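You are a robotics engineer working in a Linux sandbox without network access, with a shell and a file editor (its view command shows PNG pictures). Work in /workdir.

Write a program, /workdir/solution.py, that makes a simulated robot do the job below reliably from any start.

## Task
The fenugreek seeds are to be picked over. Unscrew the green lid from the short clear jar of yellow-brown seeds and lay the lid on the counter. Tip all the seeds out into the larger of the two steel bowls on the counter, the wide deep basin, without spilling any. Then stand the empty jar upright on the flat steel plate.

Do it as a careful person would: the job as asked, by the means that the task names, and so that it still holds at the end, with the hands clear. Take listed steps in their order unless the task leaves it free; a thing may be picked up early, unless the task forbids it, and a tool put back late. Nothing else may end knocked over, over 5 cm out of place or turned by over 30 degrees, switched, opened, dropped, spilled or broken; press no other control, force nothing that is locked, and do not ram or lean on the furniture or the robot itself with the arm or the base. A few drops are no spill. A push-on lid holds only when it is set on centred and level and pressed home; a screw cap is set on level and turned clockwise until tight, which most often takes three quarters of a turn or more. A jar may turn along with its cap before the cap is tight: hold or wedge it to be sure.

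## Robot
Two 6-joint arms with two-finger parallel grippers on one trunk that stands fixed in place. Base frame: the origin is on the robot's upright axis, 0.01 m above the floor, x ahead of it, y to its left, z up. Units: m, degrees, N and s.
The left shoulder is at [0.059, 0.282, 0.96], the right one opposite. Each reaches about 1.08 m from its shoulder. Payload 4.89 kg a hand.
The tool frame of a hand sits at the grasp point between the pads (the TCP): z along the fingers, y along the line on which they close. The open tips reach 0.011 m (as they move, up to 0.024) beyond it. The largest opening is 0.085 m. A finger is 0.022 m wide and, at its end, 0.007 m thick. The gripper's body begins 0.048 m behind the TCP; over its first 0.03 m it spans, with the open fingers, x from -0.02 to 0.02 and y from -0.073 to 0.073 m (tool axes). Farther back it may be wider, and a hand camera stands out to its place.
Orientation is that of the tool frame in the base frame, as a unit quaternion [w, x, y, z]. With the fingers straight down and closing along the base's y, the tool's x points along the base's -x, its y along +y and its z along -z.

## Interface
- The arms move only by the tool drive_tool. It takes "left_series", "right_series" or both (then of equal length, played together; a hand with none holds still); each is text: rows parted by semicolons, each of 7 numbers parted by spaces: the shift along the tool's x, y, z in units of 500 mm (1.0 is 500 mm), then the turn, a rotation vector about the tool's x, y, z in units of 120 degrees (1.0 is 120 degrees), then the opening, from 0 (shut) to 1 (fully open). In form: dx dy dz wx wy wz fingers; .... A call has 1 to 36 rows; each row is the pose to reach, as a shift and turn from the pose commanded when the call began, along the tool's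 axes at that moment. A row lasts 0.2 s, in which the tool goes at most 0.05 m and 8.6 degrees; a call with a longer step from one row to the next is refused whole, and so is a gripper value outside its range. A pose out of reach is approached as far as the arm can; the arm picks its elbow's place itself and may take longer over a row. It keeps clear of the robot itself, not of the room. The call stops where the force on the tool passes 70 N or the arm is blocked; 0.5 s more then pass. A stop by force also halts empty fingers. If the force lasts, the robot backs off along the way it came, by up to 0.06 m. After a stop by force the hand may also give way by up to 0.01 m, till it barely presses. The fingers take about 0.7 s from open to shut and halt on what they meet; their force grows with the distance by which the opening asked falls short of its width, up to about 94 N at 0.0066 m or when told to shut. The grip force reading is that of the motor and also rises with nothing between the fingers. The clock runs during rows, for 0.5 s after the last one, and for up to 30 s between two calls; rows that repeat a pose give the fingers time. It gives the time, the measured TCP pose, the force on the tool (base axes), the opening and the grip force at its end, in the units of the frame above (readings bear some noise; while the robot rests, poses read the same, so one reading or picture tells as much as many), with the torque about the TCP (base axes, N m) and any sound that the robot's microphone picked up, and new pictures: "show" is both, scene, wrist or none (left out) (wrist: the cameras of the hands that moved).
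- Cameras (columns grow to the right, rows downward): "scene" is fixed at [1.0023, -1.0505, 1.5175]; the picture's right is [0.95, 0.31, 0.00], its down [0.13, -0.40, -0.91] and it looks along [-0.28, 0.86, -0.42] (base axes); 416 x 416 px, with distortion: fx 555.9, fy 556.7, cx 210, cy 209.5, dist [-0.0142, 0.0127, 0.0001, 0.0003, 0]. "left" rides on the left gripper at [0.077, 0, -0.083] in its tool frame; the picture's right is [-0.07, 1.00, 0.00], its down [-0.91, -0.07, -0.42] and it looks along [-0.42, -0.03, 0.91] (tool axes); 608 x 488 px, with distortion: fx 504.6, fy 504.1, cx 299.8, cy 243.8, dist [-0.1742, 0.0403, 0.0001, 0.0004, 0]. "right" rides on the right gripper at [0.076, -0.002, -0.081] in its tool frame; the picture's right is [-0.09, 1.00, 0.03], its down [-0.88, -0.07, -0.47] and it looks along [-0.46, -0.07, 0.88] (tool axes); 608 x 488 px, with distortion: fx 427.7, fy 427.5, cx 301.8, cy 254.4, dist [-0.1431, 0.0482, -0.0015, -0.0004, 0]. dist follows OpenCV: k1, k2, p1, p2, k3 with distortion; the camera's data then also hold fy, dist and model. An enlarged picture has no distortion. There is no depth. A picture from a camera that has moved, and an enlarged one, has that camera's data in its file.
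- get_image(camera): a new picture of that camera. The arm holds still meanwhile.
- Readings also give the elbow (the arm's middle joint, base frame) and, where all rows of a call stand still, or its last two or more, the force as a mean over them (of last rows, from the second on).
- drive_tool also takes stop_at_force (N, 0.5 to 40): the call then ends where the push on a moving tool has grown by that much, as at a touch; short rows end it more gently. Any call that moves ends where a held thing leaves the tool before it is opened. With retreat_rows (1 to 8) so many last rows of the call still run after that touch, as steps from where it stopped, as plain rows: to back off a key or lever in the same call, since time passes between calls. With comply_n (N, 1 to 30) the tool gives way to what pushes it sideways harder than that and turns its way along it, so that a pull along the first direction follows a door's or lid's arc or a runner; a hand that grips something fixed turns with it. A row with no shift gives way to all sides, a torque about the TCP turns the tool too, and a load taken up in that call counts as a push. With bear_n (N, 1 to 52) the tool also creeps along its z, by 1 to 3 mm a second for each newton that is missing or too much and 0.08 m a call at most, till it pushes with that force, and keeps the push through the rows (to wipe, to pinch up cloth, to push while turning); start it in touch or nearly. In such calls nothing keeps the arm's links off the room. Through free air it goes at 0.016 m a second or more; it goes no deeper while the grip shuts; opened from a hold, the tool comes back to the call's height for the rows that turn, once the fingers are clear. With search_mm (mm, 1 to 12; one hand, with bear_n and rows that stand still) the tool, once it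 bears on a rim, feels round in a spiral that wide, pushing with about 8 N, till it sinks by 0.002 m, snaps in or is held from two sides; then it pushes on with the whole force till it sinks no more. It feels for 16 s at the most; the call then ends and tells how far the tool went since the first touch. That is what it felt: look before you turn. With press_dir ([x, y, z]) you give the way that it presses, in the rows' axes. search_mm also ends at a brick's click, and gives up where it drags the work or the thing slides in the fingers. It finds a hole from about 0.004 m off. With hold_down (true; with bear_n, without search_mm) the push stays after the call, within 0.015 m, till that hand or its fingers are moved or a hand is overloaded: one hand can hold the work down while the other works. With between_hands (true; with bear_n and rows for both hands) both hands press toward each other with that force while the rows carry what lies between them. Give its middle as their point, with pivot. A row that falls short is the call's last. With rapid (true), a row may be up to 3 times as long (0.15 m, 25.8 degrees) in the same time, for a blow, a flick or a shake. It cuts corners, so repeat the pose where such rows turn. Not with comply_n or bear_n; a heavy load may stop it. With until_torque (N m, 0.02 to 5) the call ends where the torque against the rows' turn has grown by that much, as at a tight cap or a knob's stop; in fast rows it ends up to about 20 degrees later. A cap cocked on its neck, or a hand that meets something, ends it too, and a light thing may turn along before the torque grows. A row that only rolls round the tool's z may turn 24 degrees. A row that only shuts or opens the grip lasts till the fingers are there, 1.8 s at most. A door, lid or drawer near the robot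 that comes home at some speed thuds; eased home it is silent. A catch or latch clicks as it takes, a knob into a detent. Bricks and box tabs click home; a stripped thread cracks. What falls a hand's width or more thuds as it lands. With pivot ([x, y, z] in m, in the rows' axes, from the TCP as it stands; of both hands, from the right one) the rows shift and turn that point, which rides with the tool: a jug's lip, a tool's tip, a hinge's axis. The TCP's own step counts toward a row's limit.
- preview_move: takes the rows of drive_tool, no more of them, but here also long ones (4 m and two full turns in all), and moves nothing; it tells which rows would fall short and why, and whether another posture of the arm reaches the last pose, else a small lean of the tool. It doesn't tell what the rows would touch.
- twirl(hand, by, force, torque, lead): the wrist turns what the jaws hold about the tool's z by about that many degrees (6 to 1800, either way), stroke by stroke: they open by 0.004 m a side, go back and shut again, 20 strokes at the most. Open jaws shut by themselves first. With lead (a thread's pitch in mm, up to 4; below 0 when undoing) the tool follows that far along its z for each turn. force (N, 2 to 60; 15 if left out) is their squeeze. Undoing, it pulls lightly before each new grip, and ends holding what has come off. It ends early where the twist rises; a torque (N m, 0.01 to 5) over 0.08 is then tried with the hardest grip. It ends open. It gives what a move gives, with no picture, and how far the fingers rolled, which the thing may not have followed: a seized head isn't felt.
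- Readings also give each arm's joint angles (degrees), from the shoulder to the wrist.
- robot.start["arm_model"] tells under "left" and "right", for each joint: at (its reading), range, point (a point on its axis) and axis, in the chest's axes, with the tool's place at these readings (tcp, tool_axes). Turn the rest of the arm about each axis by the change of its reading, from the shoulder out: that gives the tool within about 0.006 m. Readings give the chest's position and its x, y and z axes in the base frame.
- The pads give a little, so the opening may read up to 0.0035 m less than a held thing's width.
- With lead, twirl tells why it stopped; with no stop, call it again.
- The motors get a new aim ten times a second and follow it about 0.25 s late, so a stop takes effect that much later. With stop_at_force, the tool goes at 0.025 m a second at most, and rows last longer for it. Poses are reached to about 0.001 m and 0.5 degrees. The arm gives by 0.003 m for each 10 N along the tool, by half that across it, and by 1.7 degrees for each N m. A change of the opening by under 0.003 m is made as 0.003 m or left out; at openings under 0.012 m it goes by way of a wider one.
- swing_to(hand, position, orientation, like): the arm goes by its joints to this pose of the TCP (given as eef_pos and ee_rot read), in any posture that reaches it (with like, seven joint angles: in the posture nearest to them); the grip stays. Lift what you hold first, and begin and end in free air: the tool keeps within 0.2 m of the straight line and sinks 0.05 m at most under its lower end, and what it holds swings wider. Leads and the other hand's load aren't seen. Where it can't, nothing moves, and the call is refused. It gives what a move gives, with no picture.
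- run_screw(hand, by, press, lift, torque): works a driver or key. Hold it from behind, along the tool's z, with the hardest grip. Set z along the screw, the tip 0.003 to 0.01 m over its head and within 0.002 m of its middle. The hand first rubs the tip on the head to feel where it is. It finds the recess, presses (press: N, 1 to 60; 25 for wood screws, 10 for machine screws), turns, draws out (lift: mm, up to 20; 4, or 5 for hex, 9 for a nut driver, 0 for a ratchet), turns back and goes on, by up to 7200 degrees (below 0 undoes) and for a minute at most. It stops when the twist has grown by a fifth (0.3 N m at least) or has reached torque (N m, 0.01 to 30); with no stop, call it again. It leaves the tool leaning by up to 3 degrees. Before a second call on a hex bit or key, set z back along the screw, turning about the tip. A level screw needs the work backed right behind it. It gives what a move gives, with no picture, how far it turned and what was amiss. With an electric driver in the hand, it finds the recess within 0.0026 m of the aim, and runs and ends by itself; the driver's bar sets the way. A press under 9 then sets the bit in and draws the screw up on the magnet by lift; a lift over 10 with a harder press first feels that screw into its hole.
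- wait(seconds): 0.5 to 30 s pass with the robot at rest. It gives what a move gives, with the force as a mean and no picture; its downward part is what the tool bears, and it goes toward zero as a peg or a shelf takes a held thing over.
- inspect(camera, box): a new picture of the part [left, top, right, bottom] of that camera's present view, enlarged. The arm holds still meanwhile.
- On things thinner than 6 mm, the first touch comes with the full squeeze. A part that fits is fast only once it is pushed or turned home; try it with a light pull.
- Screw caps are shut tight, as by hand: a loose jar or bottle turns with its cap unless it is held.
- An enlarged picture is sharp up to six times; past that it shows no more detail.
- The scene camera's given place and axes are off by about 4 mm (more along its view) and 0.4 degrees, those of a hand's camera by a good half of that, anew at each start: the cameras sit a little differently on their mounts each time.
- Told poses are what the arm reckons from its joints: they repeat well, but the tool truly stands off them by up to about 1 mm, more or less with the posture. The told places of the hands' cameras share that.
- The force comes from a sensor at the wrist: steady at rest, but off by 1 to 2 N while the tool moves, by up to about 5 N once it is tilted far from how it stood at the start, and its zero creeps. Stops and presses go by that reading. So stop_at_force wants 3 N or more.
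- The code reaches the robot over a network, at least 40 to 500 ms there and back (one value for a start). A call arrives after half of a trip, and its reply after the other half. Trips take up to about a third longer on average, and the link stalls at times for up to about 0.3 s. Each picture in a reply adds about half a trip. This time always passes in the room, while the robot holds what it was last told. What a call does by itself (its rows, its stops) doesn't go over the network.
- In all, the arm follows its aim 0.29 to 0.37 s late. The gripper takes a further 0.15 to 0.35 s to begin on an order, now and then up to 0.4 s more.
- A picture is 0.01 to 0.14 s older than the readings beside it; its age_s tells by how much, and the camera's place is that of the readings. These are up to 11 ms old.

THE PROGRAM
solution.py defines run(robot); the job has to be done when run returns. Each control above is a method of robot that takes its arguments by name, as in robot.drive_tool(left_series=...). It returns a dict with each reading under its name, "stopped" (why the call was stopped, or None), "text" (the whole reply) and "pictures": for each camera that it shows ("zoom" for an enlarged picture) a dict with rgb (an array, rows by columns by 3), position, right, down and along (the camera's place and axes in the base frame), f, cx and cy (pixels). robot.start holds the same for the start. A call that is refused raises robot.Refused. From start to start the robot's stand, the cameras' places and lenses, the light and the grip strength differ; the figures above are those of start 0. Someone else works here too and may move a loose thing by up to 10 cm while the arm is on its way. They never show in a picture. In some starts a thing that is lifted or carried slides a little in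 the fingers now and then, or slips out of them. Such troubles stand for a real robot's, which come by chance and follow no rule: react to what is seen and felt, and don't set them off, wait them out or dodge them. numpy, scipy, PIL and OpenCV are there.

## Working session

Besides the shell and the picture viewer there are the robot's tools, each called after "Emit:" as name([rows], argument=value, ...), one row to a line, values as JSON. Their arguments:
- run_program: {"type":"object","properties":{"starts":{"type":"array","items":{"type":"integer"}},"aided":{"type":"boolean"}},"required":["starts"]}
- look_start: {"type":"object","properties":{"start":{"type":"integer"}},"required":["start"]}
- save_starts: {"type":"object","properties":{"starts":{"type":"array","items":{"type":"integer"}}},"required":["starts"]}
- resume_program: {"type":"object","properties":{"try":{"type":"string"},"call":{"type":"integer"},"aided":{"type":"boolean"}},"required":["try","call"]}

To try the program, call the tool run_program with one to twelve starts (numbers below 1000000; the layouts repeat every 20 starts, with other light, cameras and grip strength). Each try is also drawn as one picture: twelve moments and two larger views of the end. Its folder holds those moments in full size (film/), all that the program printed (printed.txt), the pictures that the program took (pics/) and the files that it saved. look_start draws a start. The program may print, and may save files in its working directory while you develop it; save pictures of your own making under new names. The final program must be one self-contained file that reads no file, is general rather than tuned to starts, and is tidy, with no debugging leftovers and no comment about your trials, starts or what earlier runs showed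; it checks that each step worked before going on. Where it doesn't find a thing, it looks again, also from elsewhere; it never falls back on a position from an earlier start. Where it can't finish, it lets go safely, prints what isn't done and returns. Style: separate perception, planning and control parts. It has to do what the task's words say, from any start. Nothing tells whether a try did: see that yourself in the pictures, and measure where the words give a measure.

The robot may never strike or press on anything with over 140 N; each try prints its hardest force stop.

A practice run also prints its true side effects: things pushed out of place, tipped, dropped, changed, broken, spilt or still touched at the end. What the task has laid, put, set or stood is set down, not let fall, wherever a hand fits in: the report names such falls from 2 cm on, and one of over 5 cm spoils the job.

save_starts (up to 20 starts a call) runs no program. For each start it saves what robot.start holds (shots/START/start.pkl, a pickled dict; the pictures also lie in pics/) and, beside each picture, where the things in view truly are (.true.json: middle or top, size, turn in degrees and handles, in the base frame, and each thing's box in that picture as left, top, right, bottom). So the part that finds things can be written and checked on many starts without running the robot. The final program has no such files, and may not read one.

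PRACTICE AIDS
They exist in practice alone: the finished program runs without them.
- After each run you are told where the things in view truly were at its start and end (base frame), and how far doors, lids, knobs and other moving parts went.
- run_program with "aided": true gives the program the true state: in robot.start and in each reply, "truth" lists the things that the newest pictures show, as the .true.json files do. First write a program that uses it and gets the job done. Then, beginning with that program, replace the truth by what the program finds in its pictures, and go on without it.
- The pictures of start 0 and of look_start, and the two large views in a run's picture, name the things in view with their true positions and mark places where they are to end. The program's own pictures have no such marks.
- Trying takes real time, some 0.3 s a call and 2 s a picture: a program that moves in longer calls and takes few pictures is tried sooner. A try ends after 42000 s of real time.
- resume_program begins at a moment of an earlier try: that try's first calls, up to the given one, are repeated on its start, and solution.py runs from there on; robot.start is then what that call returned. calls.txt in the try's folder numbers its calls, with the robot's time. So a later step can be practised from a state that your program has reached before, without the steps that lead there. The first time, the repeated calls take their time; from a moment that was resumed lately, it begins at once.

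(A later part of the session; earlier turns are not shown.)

```bash
cd /workdir && cat src/b_see.py
```

```text
# ======================================================================================
# Perception
# ======================================================================================

class View:
    """A picture with its camera and, for a hand's camera, that hand's pose and opening."""

    def __init__(self, picture, tool=None, opening=0.0):
        self.rgb = white_balanced(np.asarray(picture["rgb"], np.float32))
        self.grey = self.rgb.mean(axis=2)
        self.size = np.array(self.grey.shape[::-1])
        self.origin = np.array(picture["position"], float)
        self.axes = np.array([picture[key] for key in ("right", "down", "along")], float)
        self.focal = np.array([picture["f"], picture.get("fy", picture["f"])], float)
        self.centre = np.array([picture["cx"], picture["cy"]], float)
        self.dist = np.array(picture.get("dist", np.zeros(5)), float)
        self.tool, self.opening = tool, opening

    def _distorted(self, xy):
        k1, k2, p1, p2, k3 = self.dist
        x, y = xy[..., 0], xy[..., 1]
        r2 = x * x + y * y
        gain = 1 + r2 * (k1 + r2 * (k2 + r2 * k3))
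        return np.stack([x * gain + 2 * p1 * x * y + p2 * (r2 + 2 * x * x),
                         y * gain + 2 * p2 * x * y + p1 * (r2 + 2 * y * y)], axis=-1)

    def rays(self, pixels):
        seen = (np.asarray(pixels, float) - self.centre) / self.focal
        xy = seen.copy()
        for _ in range(10):
            xy += seen - self._distorted(xy)
        return unit(at_height(xy, 1.0) @ self.axes)

    def on_level(self, pixels, z):
        """Where the pixels' rays meet the level z; rays that miss it end up far away."""
        rays = self.rays(pixels)
        return self.origin[:2] + rays[..., :2] * (z - self.origin[2]) / np.minimum(rays[..., 2:], -1e-3)

    def project(self, points):
        """The points' pixels, and which of them lie in the picture."""
        local = (np.asarray(points) - self.origin) @ self.axes.T
        xy = local[..., :2] / np.maximum(local[..., 2:], 1e-3)
        pixels = self._distorted(np.clip(xy, -1.1, 1.1)) * self.focal + self.centre
        inside = ((pixels >= 0) & (pixels <= self.size - 1) & (np.abs(xy) < 1.1)).all(axis=-1)
        return pixels, inside & (local[..., 2] > 0.01)

    def unobstructed(self, pixels):
        """Which pixels are off the picture's border and off the camera's own fingers."""
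        free = ((pixels > 2) & (pixels < self.size - 3)).all(axis=-1)
        if self.tool is None:
            return free
        start, rays = self.tool.to_tool(self.origin), self.rays(pixels) @ self.tool.axes + 1e-9
        pad = self.opening / 2 - 0.004
        boxes = [([-0.015, pad, -0.03], [0.015, pad + 0.022, 0.022]),
                 ([-0.023, pad, -0.06], [0.023, 0.078, -0.016])]
        for box, side in product(boxes, (1, -1)):
            reach = (np.array(box) * [1, side, 1] - start) / rays[..., None, :]
            free &= reach.min(axis=-2).max(axis=-1) > reach.max(axis=-2).min(axis=-1)
        return free

    def sample(self, image, points):
        """The image's values at a grid of points, and which of these lie in the picture."""
        pixels, inside = self.project(points)
        return cv2.remap(image, pixels.astype(np.float32), None, cv2.INTER_LINEAR,
                         borderMode=cv2.BORDER_REPLICATE), inside

    def covered_by(self, points):
        """Mask of the pixels inside the outline of the points."""
        mask = np.zeros(self.grey.shape, np.uint8)
        cv2.fillConvexPoly(mask, cv2.convexHull(self.project(points)[0].astype(np.int32)), 1)
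        return mask > 0

    def pixel_size(self, point):
        return distance(point, self.origin) / self.focal[0]


def white_balanced(rgb):
    pixels = rgb[::4, ::4].reshape(-1, 3)
    high, low = pixels.max(axis=1), pixels.min(axis=1)
    neutral = pixels[(low > 0.65 * high) & (low > 20) & (high < 245)]
    if len(neutral) < 100:
        return rgb
    return rgb / np.median(neutral / neutral.mean(axis=1, keepdims=True), axis=0)


def greenness(view):
    """Strength of the lid's colour at each pixel, zero for other colours."""
    red, green, blue = cv2.split(cv2.GaussianBlur(view.rgb, (0, 0), 1.0))
    strength = green - red
    return strength * ((strength > np.maximum(0.17 * green, 12)) & (green - blue > 0.3 * strength))


def seediness(view):
    """Strength of the seeds' yellow-brown at each pixel, zero for other colours."""
    red, green, blue = cv2.split(cv2.GaussianBlur(view.rgb, (0, 0), 1.0))
    strength = red - blue
    hue = (green - blue) / np.maximum(strength, 1)
    return strength * ((strength > np.maximum(0.4 * red, 16)) & (hue > 0.35) & (hue < 0.88))


@dataclass(frozen=True, eq=False)
class Blob:
    view: View
    centre: np.ndarray
    area: float
    outline: np.ndarray

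    def radius_at(self, point):
        """Radius of a ball at that point that looks as large as the blob."""
        slant = self.view.rays(self.centre) @ self.view.axes[2]
        return np.sqrt(self.area * slant ** 3 / np.pi) * self.view.pixel_size(point)


def find_blobs(view, strength, faint, gap):
    """Patches of one colour, without their fainter mirror images; gaps in pixels are bridged."""
    labels, count = ndimage.label(cv2.dilate(strength, np.ones((9, 9))) > 0)
    mask = np.zeros(strength.shape, np.uint8)
    for index, box in enumerate(ndimage.find_objects(labels, count), 1):
        part = strength[box] * (labels[box] == index)
        mask[box] |= part > faint * np.percentile(part[part > 0], 80)
    mask = cv2.morphologyEx(mask, cv2.MORPH_OPEN, np.ones((3, 3)))
    mask = cv2.morphologyEx(mask, cv2.MORPH_CLOSE, cv2.getStructuringElement(cv2.MORPH_ELLIPSE, (gap, gap)))
    blobs = []
    for contour in cv2.findContours(mask, cv2.RETR_EXTERNAL, cv2.CHAIN_APPROX_NONE)[0]:
        moments = cv2.moments(contour)
        outline = contour[::max(1, len(contour) // 150), 0].astype(float)
        outline = outline[view.unobstructed(outline)]
        if moments["m00"] > 60 and len(outline) > 15:
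            centre = np.array([moments["m10"], moments["m01"]]) / moments["m00"]
            blobs.append(Blob(view, centre, moments["m00"], outline))
    return blobs


def green_blobs(view):
    return find_blobs(view, greenness(view), faint=0.2, gap=5)


def outline_errors(cylinder, blob):
    """By how many pixels each point of the blob's outline lies outside the cylinder's outline."""
    view = blob.view
    low, high = view.on_level(blob.outline, cylinder.foot), view.on_level(blob.outline, cylinder.top)
    span = high - low
    share = ((cylinder.xy - low) * span).sum(axis=1) / ((span * span).sum(axis=1) + 1e-12)
    offset = low + np.clip(share, 0, 1)[:, None] * span - cylinder.xy
    slope = (span * unit(offset)).sum(axis=1) / cylinder.height
    miss = (np.linalg.norm(offset, axis=1) - cylinder.radius) / np.hypot(1, slope)
    return miss / view.pixel_size(cylinder.middle)


def fit_outlines(blobs, build, guess, slack):
    """The cylinder build(parameters) that fits the blobs, and the share of outline that it explains."""
    def errors(parameters):
        return np.concatenate([outline_errors(build(parameters), blob) for blob in blobs])

    rough = least_squares(errors, guess, loss="soft_l1", f_scale=2 * slack, x_scale=0.01, max_nfev=25)
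    fine = least_squares(errors, rough.x, loss="cauchy", f_scale=slack, x_scale=0.01, max_nfev=25)
    return build(fine.x), np.mean(np.abs(fine.fun) < 2.5 * slack)


def crossing(origins, rays):
    """The point nearest to all the rays, and its greatest distance from one of them."""
    across = [np.eye(3) - np.outer(ray, ray) for ray in rays]
    point = np.linalg.lstsq(sum(across), sum(a @ o for a, o in zip(across, origins)), rcond=None)[0]
    return point, max(np.linalg.norm(a @ (point - o)) for a, o in zip(across, origins))


def in_workspace(point):
    return 0.3 < point[0] < 1.3 and abs(point[1]) < 0.75 and 0.6 < point[2] < 1.2


def lid_shape(x, y, top, radius):
    return Cylinder(np.array([x, y]), radius, top - LID_HEIGHT * radius, top)


def find_lid(views, radius=None):
    """The green lid, placed and sized from two or more views; None if they agree on none."""
    blobs = [green_blobs(view) for view in views]
    best = []
    for pair in (pair for lists in combinations(blobs, 2) for pair in product(*lists)):
        point, miss = crossing([b.view.origin for b in pair], [b.view.rays(b.centre) for b in pair])
        size = max(blob.radius_at(point) for blob in pair)
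        if miss > 0.012 or not in_workspace(point) or not 0.02 < size < 0.048:
            continue
        agreeing = [blob for blob in sum(blobs, []) if blob.radius_at(point) > 0.7 * size and
                    distance(blob.view.project(point)[0], blob.centre) * blob.view.pixel_size(point) < 0.02]
        if len(agreeing) > max(len(best), 1):
            best, guess = agreeing, [*point, size]
    if not best:
        return None
    if radius is None:
        lid, share = fit_outlines(best, lambda p: lid_shape(*p), guess, slack=2.0)
    else:
        lid, share = fit_outlines(best, lambda p: lid_shape(*p, radius), guess[:3], slack=2.0)
    return lid if share > 0.55 and 0.022 < lid.radius < 0.04 else None


def follow_lid(view, lid):
    """Where one view shows a lid of known size and height, near its last place; else None."""
    for blob in sorted(green_blobs(view), key=lambda blob: -blob.area):
        xy = view.on_level(blob.centre, lid.middle[2])
        if distance(xy, lid.xy) < 0.2 and 0.7 < blob.radius_at(at_height(xy, lid.top)) / lid.radius < 1.35:
            found, share = fit_outlines([blob], lambda p: replace(lid, xy=p), xy,
                                        slack=max(2.0, 0.0008 / view.pixel_size(lid.middle)))
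            if share > 0.55:
                return found
    return None


def follow_seeds(views, jar):
    """Where the views show the open jar, told by the heap of seeds in it; else None."""
    radius = jar.radius * HEAP_RADIUS / JAR_RADIUS
    level = jar.foot + 0.25 * jar.height
    heaps = []
    for view in views:
        gap = int(0.012 / view.pixel_size(jar.middle)) | 1
        fitting = [(blob, xy) for blob in find_blobs(view, seediness(view), faint=0.4, gap=gap)
                   for xy in [view.on_level(blob.centre, level)]
                   if distance(xy, jar.xy) < 0.16 and 0.6 < blob.radius_at(at_height(xy, level)) / radius < 1.6]
        if fitting:
            heaps.append(min(fitting, key=lambda heap: distance(heap[1], jar.xy)))
    if not heaps:
        return None

    def build(p):
        return Cylinder(p[:2], radius, jar.foot + 0.004, jar.foot + np.clip(p[2], 0.01, 0.85 * jar.height))

    blobs = [blob for blob, xy in heaps if distance(xy, heaps[0][1]) < 0.03]
    heap, share = fit_outlines(blobs, build, [*heaps[0][1], 0.45 * jar.height],
                               slack=max(2.0, 0.0015 / blobs[0].view.pixel_size(jar.middle)))
    return replace(jar, xy=heap.xy) if share > 0.5 else None


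def seed_area(view, outline_points):
    """The area that seeds cover within the outline of these points."""
    seeds = (seediness(view) > 30) & view.covered_by(outline_points)
    pixels = cv2.morphologyEx(seeds.astype(np.uint8), cv2.MORPH_OPEN, np.ones((3, 3))).sum()
    return pixels * view.pixel_size(outline_points.mean(axis=0)) ** 2


def level_edges(view, z):
    """The picture's edges cast on the level z, with their normals toward the brighter side."""
    image = cv2.GaussianBlur(np.log(view.grey + 25), (0, 0), 1.2) * 400
    dx, dy = cv2.Sobel(image, cv2.CV_32F, 1, 0), cv2.Sobel(image, cv2.CV_32F, 0, 1)
    edges = cv2.Canny(dx.astype(np.int16), dy.astype(np.int16), 110, 260, L2gradient=True)
    _, labels, stats, _ = cv2.connectedComponentsWithStats(edges)
    rows, columns = np.nonzero((edges > 0) & (stats[:, 2:4].max(axis=1) > 18)[labels])
    pixels = np.c_[columns, rows].astype(float)
    gradient = unit(np.c_[dx[rows, columns], dy[rows, columns]])
    points = view.on_level(pixels, z)
    along = view.on_level(pixels + gradient[:, ::-1] * [1, -1], z) - points
    normals = unit(along[:, ::-1] * [1, -1])
    normals *= np.sign((normals * (view.on_level(pixels + gradient, z) - points)).sum(axis=1))[:, None]
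    keep = view.unobstructed(pixels) & (distance(points, [0.8, 0.0]) < 0.7)
    return points[keep], normals[keep], np.minimum(np.linalg.norm(along[keep], axis=1), 0.004)


def refine_circle(points, normals, centre, radius):
    """The circle through the edges near a guess, with the share of it that they cover."""
    for band in (0.008, 0.005, 0.003, 0.0025):
        facing = (unit(centre - points) * normals).sum(axis=1) > 0.93
        near = points[facing & (np.abs(distance(points, centre) - radius) < band)]
        if len(near) < 30:
            return centre, radius, 0.0
        solution = np.linalg.lstsq(at_height(2 * near, 1.0), (near * near).sum(axis=1), rcond=None)[0]
        centre = solution[:2]
        radius = distance(near, centre).mean()
    sectors = np.floor(np.arctan2(*(near - centre).T) / (2 * np.pi) * 48)
    return centre, radius, len(np.unique(sectors)) / 48


def find_circles(view, z, smallest, largest):
    """Level circles, bright inside, as they appear on the level z: (centre, radius, coverage)."""
    points, normals, lengths = level_edges(view, z)
    if len(points) < 30:
        return []
    cell = 0.004
    corner = points.min(axis=0) - largest - cell
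    shape = tuple(((points.max(axis=0) + largest - corner) / cell).astype(int) + 2)
    radii = np.arange(smallest, largest, 0.003)
    votes = np.zeros((len(radii),) + shape, np.float32)
    for layer, radius in zip(votes, radii):
        cells = ((points + radius * normals - corner) / cell).astype(int)
        np.add.at(layer, tuple(cells.T), lengths / (2 * np.pi * radius))
        layer[:] = cv2.GaussianBlur(layer, (0, 0), 1.0)
    peaks = np.argwhere((votes == ndimage.maximum_filter(votes, (3, 5, 5))) & (votes > 0.012))
    circles = []
    for layer, *cells in sorted(peaks, key=lambda peak: -votes[tuple(peak)])[:25]:
        centre, radius, coverage = refine_circle(points, normals, corner + (np.array(cells) + 0.5) * cell, radii[layer])
        known = any(distance(centre, c) + abs(radius - r) < 0.005 for c, r, _ in circles)
        if coverage > 0.42 and smallest < radius < largest and not known:
            circles.append((centre, radius, coverage))
    return circles


def find_vessels(views, counter):
    """Round steel things whose rims show in two views or more, widest first."""
    level = counter + 0.04
    cones = [[(view.origin, unit(at_height(centre, level) - view.origin), radius / (view.origin[2] - level), coverage)
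              for centre, radius, coverage in find_circles(view, level, 0.045, 0.15)] for view in views]
    rims = []
    for group in (group for count in (2, 3) for lists in combinations(cones, count) for group in product(*lists)):
        origins, rays, spreads, coverages = map(np.array, zip(*group))
        point, miss = crossing(origins, rays)
        radii = spreads * (origins[:, 2] - point[2])
        apart = (rays @ rays.T).min() < np.cos(np.radians(15))
        if apart and miss < 0.008 and np.ptp(radii) < 0.005 and -0.005 < point[2] - counter < 0.15:
            rims.append((coverages.sum() + 30 * radii.mean(), Cylinder(point[:2], radii.mean(), counter, point[2])))
    vessels = []
    for _, rim in sorted(rims, key=lambda rim: -rim[0]):
        if all(distance(rim.xy, other.xy) > 0.7 * (rim.radius + other.radius) for other in vessels):
            vessels.append(rim)
    return sorted(vessels, key=lambda vessel: -vessel.radius)


def basin_and_plate(vessels):
    """The widest deep vessel and the widest flat one; None for one that is missing."""
    wide = [vessel for vessel in vessels if vessel.radius > 0.08]
    return (next((vessel for vessel in wide if vessel.height > 0.5 * vessel.radius), None),
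            next((vessel for vessel in wide if vessel.height < 0.38 * vessel.radius), None))


def follow_vessel(view, vessel):
    """Where one view shows a rim of known size and height, near its last place; else None."""
    circles = [(coverage, centre) for centre, radius, coverage
               in find_circles(view, vessel.top, vessel.radius - 0.012, vessel.radius + 0.012)
               if abs(radius - vessel.radius) < 0.005 and distance(centre, vessel.xy) < 0.15]
    return replace(vessel, xy=max(circles, key=lambda circle: circle[0])[1]) if circles else None


def square_grid(centre, half_width, cell):
    steps = np.arange(-half_width, half_width + cell / 2, cell)
    return np.stack(np.meshgrid(steps, steps, indexing="ij"), axis=-1) + centre


def find_counter(views, lid):
    """The level under the lid on which the counter's speckles match in two views; else None."""
    grid = square_grid(lid.xy, 0.13, 0.0013)
    speckles = []
    for view in views:
        blur = 0.0012 / view.pixel_size(lid.middle)
        image = np.log(view.grey + 10)
        speckles.append(np.clip(cv2.GaussianBlur(image, (0, 0), blur) - cv2.GaussianBlur(image, (0, 0), 3 * blur),
                                -0.1, 0.1))
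    levels = lid.top - np.arange(0.045, 0.12, 0.001)
    scores = []
    for z in levels:
        (a, in_a), (b, in_b) = (view.sample(image, at_height(grid, z)) for view, image in zip(views, speckles))
        both = in_a & in_b
        scores.append(unit(a[both]) @ unit(b[both]))
    return levels[np.argmax(scores)] if max(scores) > np.median(scores) + 0.1 else None
```

```bash
cd /workdir && cat dev/lib0.py dev/e6.py dev/load.py dev/t1.py dev/m.py
```

```text
import pickle
import numpy as np
import cv2
from scipy.spatial.transform import Rotation as Rot
UP = np.array([0., 0., 1.])

def unit(v):
    v = np.asarray(v, float); return v / np.linalg.norm(v)
def turn(axis, deg):
    return Rot.from_rotvec(unit(axis) * np.radians(deg)).as_matrix()
def from_quat(q):
    return Rot.from_quat([q[1], q[2], q[3], q[0]]).as_matrix()
def to_quat(R):
    x, y, z, w = Rot.from_matrix(R).as_quat(); return [float(w), float(x), float(y), float(z)]
def rotvec(R):
    return np.degrees(Rot.from_matrix(R).as_rotvec())
def aim(az, pitch, roll=0.):
    """tool pointing at azimuth az, pitched down; camera on top at roll 0"""
    base = np.array([[0, 0, 1.], [0, -1, 0], [1, 0, 0]])
    return turn(UP, az) @ turn([0, 1, 0], pitch) @ base @ turn(UP, roll)

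class Arm:
    J = [0, 1, 3, 4, 5, 6]
    def __init__(s, start, side):
        m = start['arm_model'][side]
        C = np.array(start['chest axes']).T; c = np.array(start['chest position'])
        s.at = np.array(m['at'])[s.J]; s.rng = np.array(m['range'])[s.J]
        s.pt = np.array(m['point'])[s.J] @ C.T + c
        s.ax = np.array(m['axis'])[s.J] @ C.T
        s.tcp = C @ m['tcp'] + c
        s.R = C @ np.array(m['tool_axes']).T
    def fk(s, q):
        R = np.eye(3); t = np.zeros(3); P = []; A = []
        for i in range(6):
            p = R @ s.pt[i] + t; a = R @ s.ax[i]; P.append(p); A.append(a)
            D = cv2.Rodrigues(a * np.radians(q[i] - s.at[i]))[0]
            R = D @ R; t = D @ (t - p) + p
        return R @ s.tcp + t, R @ s.R, np.array(P), np.array(A)
    def ik(s, p, R, q0):
        q = np.array(q0, float)
        for _ in range(80):
            pp, RR, P, A = s.fk(q)
            e = np.r_[p - pp, 0.3 * cv2.Rodrigues(R @ RR.T)[0].ravel()]
            if np.linalg.norm(e) < 2e-4: return q, True
            Jm = np.r_[np.cross(A, pp - P).T, 0.3 * A.T]
            d = np.degrees(Jm.T @ np.linalg.solve(Jm @ Jm.T + 1e-4 * np.eye(6), e))
            d *= min(1, 20 / np.abs(d).max())
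            q = np.clip(q + d, s.rng[:, 0], s.rng[:, 1])
        return q, False

class Ctl:
    verbose = False
    def __init__(s, robot):
        s.robot = robot; s.r = robot.start
        s.open = {h: min(1., s.r[h + '_gripper_width'] / 0.085) for h in ('left', 'right')}
    def pose(s, h):
        return np.array(s.r[h + '_eef_pos']), from_quat(s.r[h + '_ee_rot'])
    def log(s, tag, h):
        r = s.r
        print(tag, 't', r['time_s'], h, r[h + '_eef_pos'], 'F', r[h + '_force'], 'T', r[h + '_ft_torque'], 'w', r[h + '_gripper_width'], r[h + '_gripper_force'], *(['q', r[h + '_joint angles']] if s.verbose else []), 'stop', r['stopped'], [l for l in r['text'].split('\n') if not l.startswith(('left_', 'right_', 'chest', 'time_s','truth','left joints','right joints'))])
    def path(s, h, poses, step=0.04, ang=8., grip=None, tag='', **kw):
        if grip is not None: s.open[h] = float(np.clip(grip / 0.085, 0, 1))
        p, R = s.pose(h); rows = []
        for p1, R1 in poses:
            rv = rotvec(R.T @ R1)
            n = max(1, int(np.ceil(max(np.linalg.norm(p1 - p) / step, np.linalg.norm(rv) / ang))))
            for k in range(1, n + 1):
                rows.append((p + (p1 - p) * k / n, R @ Rot.from_rotvec(np.radians(rv) * k / n).as_matrix()))
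            p, R = p1, R1
        show = kw.pop('show', None)
        for i in range(0, len(rows), 36):
            p0, R0 = s.pose(h)
            txt = ';'.join(' '.join('%.5f' % v for v in np.r_[R0.T @ (p - p0) / 0.5, rotvec(R0.T @ R) / 120, s.open[h]]) for p, R in rows[i:i + 36])
            k2 = dict(kw)
            if show and i + 36 >= len(rows): k2['show'] = show
            s.r = s.robot.drive_tool(**{h + '_series': txt}, **k2)
            if s.r['stopped']: break
        s.log(tag, h)
        return s.r
    def go(s, h, p, R=None, **kw):
        return s.path(h, [(np.array(p, float), s.pose(h)[1] if R is None else R)], **kw)
    def grip(s, h, w, **kw):
        s.open[h] = float(np.clip(w / 0.085, 0, 1))
        s.r = s.robot.drive_tool(**{h + '_series': '0 0 0 0 0 0 %.4f' % s.open[h]}, **kw); s.log('grip', h); return s.r
    def swing(s, h, p, R, q):
        s.r = s.robot.swing_to(hand=h, position=[float(v) for v in p], orientation=to_quat(R), like=[float(v) for v in np.insert(q, 2, 0)]); s.log('swing', h); return s.r
    def rel(s, h, d=(0,0,0), rz=0., n=1, tag='', **kw):
        txt=';'.join(' '.join('%.5f' % v for v in np.r_[np.array(d)*k/n/0.5, 0,0,rz*k/n/120, s.open[h]]) for k in range(1,n+1))
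        s.r = s.robot.drive_tool(**{h + '_series': txt}, **kw); s.log(tag,h); return s.r
def truth(r):
    t = r['truth']
    return {x['name']: x for x in (t['things'] if isinstance(t, dict) else t)}
class Spy:
    def __init__(s, robot):
        s.robot=robot; s.start=robot.start; s.Refused=robot.Refused; s.T=truth(robot.start); s.n=0; s.log=[]
    def __getattr__(s,name):
        def f(**kw):
            r=getattr(s.robot,name)(**kw); s.n+=1
            if 'truth' in r:
                for k,t in truth(r).items():
                    if k in s.T and 'jar' not in k and np.linalg.norm(np.subtract(t['centre'],s.T[k]['centre']))>0.003: print('!!MOVED',s.n,k,s.T[k]['centre'],t['centre'])
                    s.T[k]=t
            s.log.append((s.n,name,kw,{k:v for k,v in r.items() if k!='pictures'}))
            return r
        return f
def log(s,tag,h):
    r=s.r; T=truth(r) if 'truth' in r else {}
    p,R=s.pose(h); k=s.k if h=='left' else 'fenugreek jar'
    ex=[l[:90] for l in r['text'].split('\n') if not l.startswith(('left', 'right', 'chest', 'time_s','truth'))]
    print(s.robot.n,tag,r['time_s'],h[0],r[h+'_eef_pos'],'F',r[h+'_force'],'w',r[h+'_gripper_width'],np.round(r[h+'_joint angles']).astype(int)[[0,1,3,4,5,6]],*( [k[-3:],np.round(1000*R.T@(T[k]['centre']-p)),T[k]['tilt']] if k in T else []),*ex)
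Ctl.log=log
def run(robot):
    robot=Spy(robot)
    import contextlib,traceback
    with open('log.txt','w') as f, contextlib.redirect_stdout(f):
        try: job(robot)
        except Exception: print('!!'+traceback.format_exc()[-400:].replace('\n','|'))
    pickle.dump(robot.log,open('log.pkl','wb'))
    print(''.join(l for l in open('log.txt') if l.startswith('!!')))

def job(robot):
    np.set_printoptions(precision=4,suppress=True)
    c=Ctl(robot); T=robot.T; c.k='jar lid'
    A=Arm(robot.start,'left'); B=Arm(robot.start,'right')
    zs=(c.pose('left')[0][2]+c.pose('right')[0][2])/2
    c.go('left',[0.56,0.24,zs],aim(155,98),show='wrist')
    p=np.array([0.47,-0.2,zs-0.03]); R=aim(28,32)
    q,ok=B.ik(p,R,[20,20,100,10,-90,0]); c.swing('right',p,R,q); robot.get_image(camera='right')
    z0=T['fenugreek jar']['foot_top_z'][0]; s=T['fenugreek jar']['size'][0]/0.063
    az=20; R=aim(az,18); back=-aim(az,0)[:,2]
    G=lambda h=0.032: np.r_[T['fenugreek jar']['centre'][:2],z0+h*s]
    c.go('right',G()+back*0.11+UP*0.13,R,show='wrist',tag='pre0')
    for i in range(3):
        g=G(); c.go('right',g+back*0.08+UP*0.01,R,show='wrist',tag='pre')
        if np.linalg.norm(G()-g)>0.003: print('!!JAR MOVED pre',g,G()); continue
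        c.go('right',g+back*0.004+UP*0.003,R,step=0.012,show='wrist',tag='at')
        if np.linalg.norm(G()-g)<0.003: break
        print('!!JAR MOVED at',g,G()); c.go('right',g+back*0.16+UP*0.03,R)
    c.grip('right',0.04)
    w=g.copy(); top=z0+0.0715*s
    q,ok=A.ik(np.r_[w[:2],top],aim(90,90),[20,30,80,110,90,-70]); a0=max(az-40,90-(q[5]+171)); a1=az+40; print('stroke',a0,a1)
    c.path('left',[(np.array([w[0],w[1]+0.05,top+0.2]),aim(90,90)),(np.array([w[0],w[1],top+0.12]),aim(az,90))],show='wrist')
    c.go('left',[w[0],w[1],top+0.05],aim(a0,90),show='wrist')
    j=T['jar lid']['centre']; top=T['jar lid']['foot_top_z'][1]
    c.go('left',[j[0],j[1],top+0.004],aim(a0,90),step=0.01,show='wrist',tag='onlid')
    for k in range(8):
        c.grip('left',0.04); wd=c.r['left_gripper_width']
        c.rel('left',d=(0,0,-0.001),rz=a0-a1,n=6,tag='turn')
        if k>=2:
            z=c.pose('left')[0][2]
            c.rel('left',d=(0,0,-0.006),n=2,tag='pull'); print('   R',c.r['right_eef_pos'],c.r['right_force'])
            if c.pose('left')[0][2]-z>0.0045: break
            c.rel('left',d=(0,0,0.006),n=2,tag='down')
        c.grip('left',wd+0.012); c.rel('left',rz=a1-a0,n=5,tag='back')
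    p,R=c.pose('left')
    c.go('left',p+UP*0.02,step=0.007,show='wrist',tag='lift')
    spot=w+[0.06,0.13,0]
    c.go('left',[spot[0],spot[1],p[2]+0.02],step=0.02,show='wrist',tag='carry')
    robot.get_image(camera='right')
    c.go('left',[spot[0],spot[1],z0+0.035],step=0.02,show='wrist',tag='low')
    if c.r['left_gripper_width']<0.05: print('!!LID LOST')
    c.go('left',[spot[0],spot[1],z0+0.01],stop_at_force=4,step=0.002,tag='touch')
    c.grip('left',0.085)
    c.go('left',[spot[0],spot[1],z0+0.25],show='wrist')
    c.grip('right',0.085); c.go('right',g+back*0.08+UP*0.01,step=0.015,show='wrist'); c.go('right',g+back*0.13+UP*0.15)
    b=np.array(T['steel basin']['centre'])
    c.go('right',[b[0]-0.15,b[1]-0.16,z0+0.27],aim(45,25),show='both',tag='watch')
    c.k='fenugreek jar'
    def plane(p): 
        v=p-A.pt[0]; return np.degrees(np.arctan2(v[1],v[0])+np.arcsin(0.133/np.hypot(*v[:2])))
    P2=35; H=0.036
    g=G(H); az=plane(g)-14; R=aim(az,P2); back=-aim(az,0)[:,2]
    p=g+back*0.08+UP*0.2; q,ok=A.ik(p,R,[10,30,110,200,70,165]); print(q,ok); c.swing('left',p,R,q); robot.get_image(camera='left')
    for i in range(3):
        g=G(H); c.go('left',g+back*0.06+UP*0.04,R,show='wrist',tag='pre')
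        if np.linalg.norm(G(H)-g)>0.003: print('!!JAR MOVED pre2',g,G(H)); continue
        c.go('left',g+back*0.005,R,step=0.012,show='wrist',tag='at')
        if np.linalg.norm(G(H)-g)<0.003: break
        print('!!JAR MOVED at2',g,G(H)); c.go('left',g+back*0.1+UP*0.1,R)
    c.grip('left',0.04,show='wrist')
    p,R=c.pose('left')
    c.go('left',p+UP*0.03,step=0.01,show='wrist',tag='lift')
    c.go('left',p+UP*0.11*s,step=0.02,show='wrist',tag='lift')
    if c.r['left_gripper_width']<0.05:
        robot.get_image(camera='right'); robot.get_image(camera='scene'); print('!!JAR LOST'); return
    b=np.array(T['steel basin']['centre']); rim=T['steel basin']['foot_top_z'][1]
    az=plane(b)-14
    def pp(roll,pitch,h):
        R=aim(az,pitch,roll)
        Rr=aim(az,pitch,roll) if roll>105 else aim(az,14,105); a=Rr@aim(0,P2).T@UP
        lip=a*(0.069-H)*s+unit(-UP+a*a[2])*0.027*s+Rr[:,2]*0.005+a*0.02
        return np.r_[b[:2]-lip[:2],rim+h],R
    c.path('left',[pp(0,P2,0.075)],step=0.025,show='wrist',tag='over'); robot.get_image(camera='right')
    b=np.array(T['steel basin']['centre'])
    c.path('left',[pp(50,25,0.07),pp(105,14,0.07)],ang=6,show='wrist',tag='105')
    c.path('left',[pp(125,9,0.075),pp(150,3,0.1)],ang=2,show='wrist',tag='150')
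    c.path('left',[pp(175,-6,0.12)],ang=2,show='wrist',tag='175'); robot.get_image(camera='right')
    c.path('left',[pp(130,12,0.11),pp(60,25,0.09),pp(0,P2,0.08)],show='wrist',tag='up'); robot.get_image(camera='right')
    if c.r['left_gripper_width']<0.05: print('!!JAR LOST2')
    pl=np.array(T['steel plate']['centre']); v=pl-A.pt[0]; az=plane(pl)-12
    R=aim(az,P2); back=-aim(az,0)[:,2]; w=np.r_[pl[:2],z0+H*s]+back*0.005
    while True:
        q,ok=A.ik(w+UP*0.04,R,[20,60,40,160,75,170])
        if ok and q[2]>12: break
        w=w-unit(np.r_[v[:2],0])*0.005
    print('short',np.linalg.norm(w[:2]-pl[:2]),q)
    c.go('left',w+back*0.14+UP*0.12,R,step=0.025,show='wrist',tag='toplate')
    c.go('left',w+back*0.05+UP*0.05,R,step=0.02,show='wrist',tag='toplate')
    c.go('left',w+UP*0.025,R,step=0.01,show='wrist',tag='overplate'); robot.get_image(camera='right')
    c.go('left',w-UP*0.015,R,step=0.002,stop_at_force=4,tag='touch'); print(' dz',c.pose('left')[0]-w)
    c.grip('left',0.085,show='both')
    c.go('left',w+back*0.07+UP*0.05,R,step=0.015,show='wrist',tag='away')
    c.go('left',w+back*0.14+UP*0.15,R,show='both',tag='away'); robot.get_image(camera='right')
import glob,json,pickle,os,time,sys
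from PIL import Image
for f in sorted(glob.glob('/workdir/src/[a-c]_*.py')): exec(open(f).read())
np.set_printoptions(precision=1,suppress=True,linewidth=200)
def fq(q): return Rotation.from_quat([q[1],q[2],q[3],q[0]]).as_matrix()
class Run:
    """pictures of a run, in order, with readings and truth"""
    def __init__(s,d):
        s.d=d; s.L=pickle.load(open(d+'/log.pkl','rb')); s.items=[]; s.T0={}
        fs=[f for f in sorted(glob.glob(d+'/pics/*.png')) if '/000_' not in f]
        groups={}
        for f in fs: groups.setdefault(os.path.basename(f)[:3],[]).append(f)
        groups=list(groups.values()); state={}; T={}
        for n,name,kw,r in s.L:
            state={**state,**r}; T={**T,**{t['name']:t for t in r.get('truth',[])}}
            for k,t in T.items(): s.T0.setdefault(k,t)
            if name in('get_image','inspect') or kw.get('show'):
                for f in groups.pop(0): s.items.append((f,state,T))
    def view(s,i):
        f,st,T=s.items[i]; return mkview(f,st)
def mkview(f,st=None):
    p=json.load(open(f[:-4]+'.json')); p['rgb']=np.array(Image.open(f).convert('RGB')); h=f[:-4].split('_')[-1]
    if st and h in('left','right'): return View(p,Pose(np.array(st[h+'_eef_pos']),fq(st[h+'_ee_rot'])),st[h+'_gripper_width'])
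    return View(p)
def cyl(t): return Cylinder(np.array(t['centre'][:2]),t['size'][0]/2,*t['foot_top_z'])
def err(a,b): return None if a is None else np.r_[a.xy-b.xy,a.top-b.top,a.radius-b.radius]*1000
exec(open('/workdir/dev/load.py').read())
for d in sorted(glob.glob('runs/009_*')+glob.glob('runs/010_*')):
    R=Run(d); T=R.T0; V=[R.view(i) for i in range(8)]; S=mkview(d+'/pics/000_scene.png')
    L=cyl(T['jar lid']); z0=T['fenugreek jar']['foot_top_z'][0]
    t=time.time(); a=find_lid([V[0],V[1],S]); t1=time.time()-t
    b=find_lid([V[2],V[3]]); c=find_lid([V[5],V[6]])
    t=time.time(); zc=[find_counter(v,a) for v in ([V[0],V[1]],[V[1],V[2]],[V[2],V[3]])]; t2=time.time()-t
    t=time.time(); vs=find_vessels([V[0],V[1],S],z0); t3=time.time()-t; B,P=basin_and_plate(vs)
    print(d[5:],err(a,L),err(b,L),err(c,L),[None if z is None else round((z-z0)*1000) for z in zc],'|',len(vs),err(B,cyl(T['steel basin'])),err(P,cyl(T['steel plate'])),'%.1f %.1f %.1f'%(t1,t2/3,t3))
import sys,glob
from PIL import Image, ImageDraw
# usage: m.py out cols width files...
out,cols,W=sys.argv[1],int(sys.argv[2]),int(sys.argv[3]); fs=sys.argv[4:]
ims=[Image.open(f).convert('RGB') for f in fs]
ims=[im.resize((int(im.width*k),int(im.height*k)),Image.LANCZOS) for im in ims for k in [min(W/im.width,W*0.81/im.height)]]
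H=max(i.height for i in ims)
M=Image.new('RGB',(W*cols,H*((len(ims)+cols-1)//cols)))
for i,im in enumerate(ims):
    ImageDraw.Draw(im).text((2,2),fs[i].replace('runs/','').replace('/pics',''),fill=(255,255,0))
    M.paste(im,(i%cols*W,i//cols*H))
M.save(out)
```

```bash
cd /workdir && ls runs/010_start201 runs/010_start201/pics && cat runs/010_start201/log.txt | cut -c1-230 && python dev/m.py dev/a.png 6 320 $(ls runs/010_start201/pics/*.png | grep -v /000_)
```

```text
runs/010_start201:
calls.txt
film
film.png
log.pkl
log.txt
pics
printed.txt
solution.py

runs/010_start201/pics:
000_left.json
000_left.png
000_right.json
000_right.png
000_scene.json
000_scene.png
001_left.json
001_left.png
004_right.json
004_right.png
005_right.json
005_right.png
006_right.json
006_right.png
008_right.json
008_right.png
010_left.json
010_left.png
012_left.json
012_left.png
013_left.json
013_left.png
037_left.json
037_left.png
038_left.json
038_left.png
039_right.json
039_right.png
040_left.json
040_left.png
044_left.json
044_left.png
047_right.json
047_right.png
050_right.json
050_right.png
050_scene.json
050_scene.png
053_left.json
053_left.png
054_left.json
054_left.png
055_left.json
055_left.png
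056_left.json
056_left.png
058_left.json
058_left.png
059_left.json
059_left.png
060_left.json
060_left.png
062_right.json
062_right.png
063_left.json
063_left.png
065_left.json
065_left.png
067_left.json
067_left.png
068_right.json
068_right.png
069_left.json
069_left.png
071_right.json
071_right.png
072_left.json
072_left.png
073_left.json
073_left.png
074_left.json
074_left.png
076_right.json
076_right.png
078_left.json
078_left.png
078_scene.json
078_scene.png
079_left.json
079_left.png
080_left.json
080_left.png
080_scene.json
080_scene.png
081_right.json
081_right.png
1  1.6 l [0.5605, 0.2403, 1.2656] F [-0.3, -0.2, 0.2] w 0.0851 [  4   1  74  82  87 -21] lid [-129.  -96.  372.] 0
2 swing 5.9 r [0.4697, -0.1998, 1.2357] F [1.1, 1.3, 1.9] w 0.0851 [ -2 -14  93 -47 -64 -17] jar [-128. -145.  456.] 0
4 pre0 9.1 r [0.5802, 0.0406, 1.013] F [0.9, 1.0, 2.3] w 0.0851 [  36   21   96    8 -105    5] jar [-88.   0. 144.] 0
5 pre 11.0 r [0.6079, 0.0506, 0.8928] F [1.3, 0.5, 2.2] w 0.0851 [  35   33   98   22 -104    5] jar [17.  0. 78.] 0
6 at 13.5 r [0.6793, 0.0763, 0.8856] F [1.2, 0.9, 1.7] w 0.0851 [  33   41   85   17 -102    4] jar [ 1. -0.  4.] 0
7 grip 15.3 r [0.6792, 0.076, 0.8858] F [1.5, 0.4, 5.1] w 0.0636 [  33   41   85   17 -102    4] jar [ 1. -1.  4.] 0
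stroke -8.893154890030843 60
8  19.9 l [0.6817, 0.0766, 1.0429] F [-0.4, 0.2, 0.9] w 0.0851 [  18   29   67   97   90 -142] lid [  2.  -1. 128.] 0
9  21.8 l [0.6832, 0.0785, 0.9727] F [0.1, -0.7, 0.5] w 0.0851 [  18   31   74  106   90 -171] lid [ 0.  0. 58.] 0
10 onlid 23.8 l [0.6832, 0.0772, 0.9272] F [-0.4, -0.7, 0.0] w 0.0851 [  18   33   78  112   90 -171] lid [-0. -1. 12.] 0
11 grip 26.3 l [0.6832, 0.0775, 0.9268] F [0.7, 1.1, 1.0] w 0.0616 [  18   33   78  112   90 -171] lid [-0. -0. 12.] 0
12 turn 28.4 l [0.6832, 0.0779, 0.9276] F [-0.4, 0.2, -0.3] w 0.0616 [  18   33   78  112   90 -102] lid [-0. -0. 12.] 0
13 grip 30.0 l [0.6832, 0.0767, 0.9279] F [-1.0, -0.4, -0.9] w 0.0745 [  18   34   78  112   90 -102] lid [ 1. -1. 12.] 0
14 back 31.9 l [0.6829, 0.0779, 0.9279] F [-0.8, 0.1, -0.1] w 0.0745 [  18   33   78  112   90 -171] lid [ 0. -0. 12.] 0
15 grip 33.6 l [0.6836, 0.0777, 0.9287] F [-0.6, 1.1, 2.2] w 0.0619 [  18   33   78  112   90 -171] lid [-1. -0. 13.] 0
16 turn 35.7 l [0.6835, 0.0781, 0.9292] F [-1.8, 3.3, 1.1] w 0.0619 [  18   34   78  111   90 -102] lid [-0. -0. 12.] 0
17 grip 37.2 l [0.6834, 0.077, 0.9289] F [0.1, -0.4, 0.7] w 0.0749 [  18   33   78  112   90 -102] lid [ 1. -1. 12.] 0
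18 back 39.1 l [0.6832, 0.0773, 0.9293] F [0.2, -0.3, -0.1] w 0.0749 [  18   33   78  112   90 -171] lid [-0. -1. 12.] 0
19 grip 40.8 l [0.6833, 0.0778, 0.9301] F [0.5, 1.8, 1.4] w 0.0619 [  18   33   78  112   90 -171] lid [-0. -0. 13.] 0
20 turn 43.0 l [0.6832, 0.0783, 0.9306] F [0.1, 0.7, 2.3] w 0.0619 [  18   33   78  112   90 -102] lid [-0. -0. 14.] 0
21 pull 44.3 l [0.683, 0.0779, 0.9319] F [1.7, 3.3, -6.9] w 0.0619 [  18   33   78  111   90 -102] lid [ 0. -0. 14.] 0
   R [0.6793, 0.0751, 0.8868] [-0.2, -2.6, 8.5]
22 down 45.6 l [0.683, 0.0779, 0.9307] F [-1.8, 3.4, 0.2] w 0.0619 [  18   33   78  111   90 -102] lid [ 0. -0. 14.] 0
23 grip 47.1 l [0.6831, 0.0779, 0.9296] F [-0.4, -0.5, -0.1] w 0.0739 [  18   33   78  112   90 -102] lid [-0. -0. 13.] 0
24 back 49.0 l [0.683, 0.078, 0.9297] F [-0.1, -0.3, 0.3] w 0.0739 [  18   33   78  112   90 -171] lid [-0.  0. 13.] 0
25 grip 50.7 l [0.683, 0.0782, 0.9303] F [-0.4, 0.4, 1.2] w 0.0616 [  18   33   78  112   90 -171] lid [-0.  0. 13.] 0
26 turn 52.9 l [0.6832, 0.0777, 0.9312] F [-0.3, -0.2, 0.2] w 0.0616 [  18   33   78  112   90 -102] lid [-1.  0. 13.] 0
27 pull 54.2 l [0.683, 0.0776, 0.9366] F [0.3, 0.4, 0.0] w 0.0616 [  18   33   78  111   90 -102] lid [-1.  0. 13.] 0
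   R [0.6793, 0.0757, 0.8858] [1.8, 0.4, 5.6]
28 lift 55.7 l [0.6829, 0.0779, 0.957] F [-0.2, -0.7, -0.4] w 0.0616 [  18   32   76  108   90 -102] lid [ 0. -0. 13.] 0
29 carry 58.4 l [0.7441, 0.2073, 0.9569] F [-0.4, 0.0, -0.1] w 0.0616 [   6   33   75  108   90 -113] lid [-0.  0. 13.] 0
31 low 60.8 l [0.7428, 0.2078, 0.8847] F [-0.4, 0.4, 0.8] w 0.0616 [   6   36   80  117   90 -113] lid [ 0.  0. 13.] 0
32 touch 63.8 l [0.743, 0.2088, 0.8713] F [0.0, -0.6, 1.2] w 0.0616 [   6   37   81  118   90 -113] lid [ 0. -0. 13.] 0 stopped in row 10 (left hand): the force on the tool changed by as much as was asked; the 
33 grip 65.5 l [0.743, 0.2088, 0.8713] F [-0.2, -0.3, 0.5] w 0.0851 [   6   37   81  118   90 -113] lid [ 0. -0. 13.] 0
34  67.6 l [0.7428, 0.2066, 1.0997] F [0.1, -0.1, -0.5] w 0.0851 [   6   30   59   88   90 -113] lid [  2.  -2. 242.] 0
35 grip 69.3 r [0.679, 0.0761, 0.8859] F [1.1, 0.8, 2.4] w 0.0851 [  33   41   85   17 -102    4] jar [ 1. -0.  4.] 0
36  71.5 r [0.6082, 0.0507, 0.8924] F [1.4, 1.1, 1.5] w 0.0851 [  35   33   98   22 -104    4] jar [18. -0. 78.] 0
37  73.3 r [0.5608, 0.0335, 1.0319] F [1.6, 1.1, 1.0] w 0.0851 [  36   17   97    6 -106    5] jar [-99.  -1. 169.] 0
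38 watch 76.2 r [0.5512, -0.2971, 1.1207] F [1.7, 1.4, 1.7] w 0.0851 [-29   2 104 -43 -30 -55] jar [ -63. -173.  424.] 0
[  8.671    5.279  121.9539 179.9217  71.0964 166.1236] True
39 swing 83.1 l [0.6149, 0.1205, 1.0863] F [0.2, -0.8, 1.7] w 0.0851 [  9   5 122 180  71 166] jar [-119.    0.  181.] 0
41 pre 85.7 l [0.6319, 0.1096, 0.9269] F [-1.4, -0.7, 1.9] w 0.0851 [ 10  28 126 206  72 167] jar [ 0. -0. 73.] 0
42 at 88.0 l [0.6788, 0.0809, 0.8864] F [-0.6, -0.7, 1.5] w 0.0851 [ 12  37 117 207  74 168] jar [2. 0. 5.] 0
43 grip 89.9 l [0.6786, 0.0811, 0.8866] F [-1.2, -0.7, 1.9] w 0.0633 [ 12  37 117 207  74 168] jar [2. 0. 5.] 0
44 lift 91.8 l [0.6787, 0.0811, 0.9168] F [-0.7, -1.4, 0.4] w 0.0633 [ 12  33 117 203  74 168] jar [2. 0. 5.] 0
45 lift 93.8 l [0.678, 0.0809, 0.9978] F [-0.2, -0.3, 0.5] w 0.0633 [ 12  23 115 191  74 168] jar [1. 0. 5.] 0
46 over 96.7 l [0.7489, -0.1273, 1.0016] F [-0.8, -0.9, 0.9] w 0.0633 [ 25  42  82 177  73 168] jar [1. 0. 5.] 0
48 105 102.1 l [0.7489, -0.1262, 0.9965] F [-0.4, -1.4, 1.3] w 0.0633 [ 24  50  84 210  68  69] jar [ 1. -0.  6.] 94
49 150 108.0 l [0.7184, -0.1369, 1.0253] F [-1.4, -1.8, 0.9] w 0.0629 [ 26  52  85 224  70  29] jar [ 1. -1.  5.] 133
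50 175 111.9 l [0.6989, -0.1337, 1.046] F [-0.7, -2.4, 1.5] w 0.0629 [ 26  53  85 235  71   7] jar [0. 1. 5.] 152
52 up 118.3 l [0.7487, -0.1263, 1.0069] F [-0.2, -1.2, 1.4] w 0.0629 [ 25  41  82 176  73 167] jar [1. 0. 5.] 1
short 0.005000000000000032 [ 17.7651  63.7428  50.9069 168.7079  77.6792 171.1998]
54 toplate 121.2 l [0.8264, 0.0179, 1.0059] F [-0.4, -0.8, 1.6] w 0.0629 [ 15  40  85 178  75 169] jar [ 1. -0.  4.] 1
55 toplate 123.5 l [0.9012, -0.0322, 0.937] F [-0.8, 0.3, 2.3] w 0.0629 [ 17  56  65 175  77 171] jar [1. 0. 5.] 1
56 overplate 125.8 l [0.944, -0.0577, 0.9115] F [-0.8, -1.3, 2.5] w 0.0629 [ 18  65  51 170  77 171] jar [ 1. -0.  5.] 1
58 touch 130.0 l [0.9442, -0.0583, 0.8906] F [-0.4, -0.3, 2.8] w 0.0629 [ 18  67  51 172  77 171] jar [1. 0. 5.] 0 stopped in row 13 (left hand): the force on the tool changed by as much as was asked; the 
 dz [ 0.0004 -0.      0.004 ]
59 grip 131.7 l [0.9442, -0.0583, 0.8906] F [-0.4, -0.2, 2.6] w 0.0851 [ 18  67  51 172  77 171] jar [1. 0. 5.] 0
60 away 134.2 l [0.8853, -0.0205, 0.9372] F [-0.2, -0.8, 2.1] w 0.0851 [ 16  53  70 178  77 170] jar [ 3.  0. 89.] 0
61 away 136.1 l [0.826, 0.018, 1.0356] F [0.1, -0.3, 1.4] w 0.0851 [ 15  38  84 174  75 169] jar [-36.   1. 203.] 0
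```

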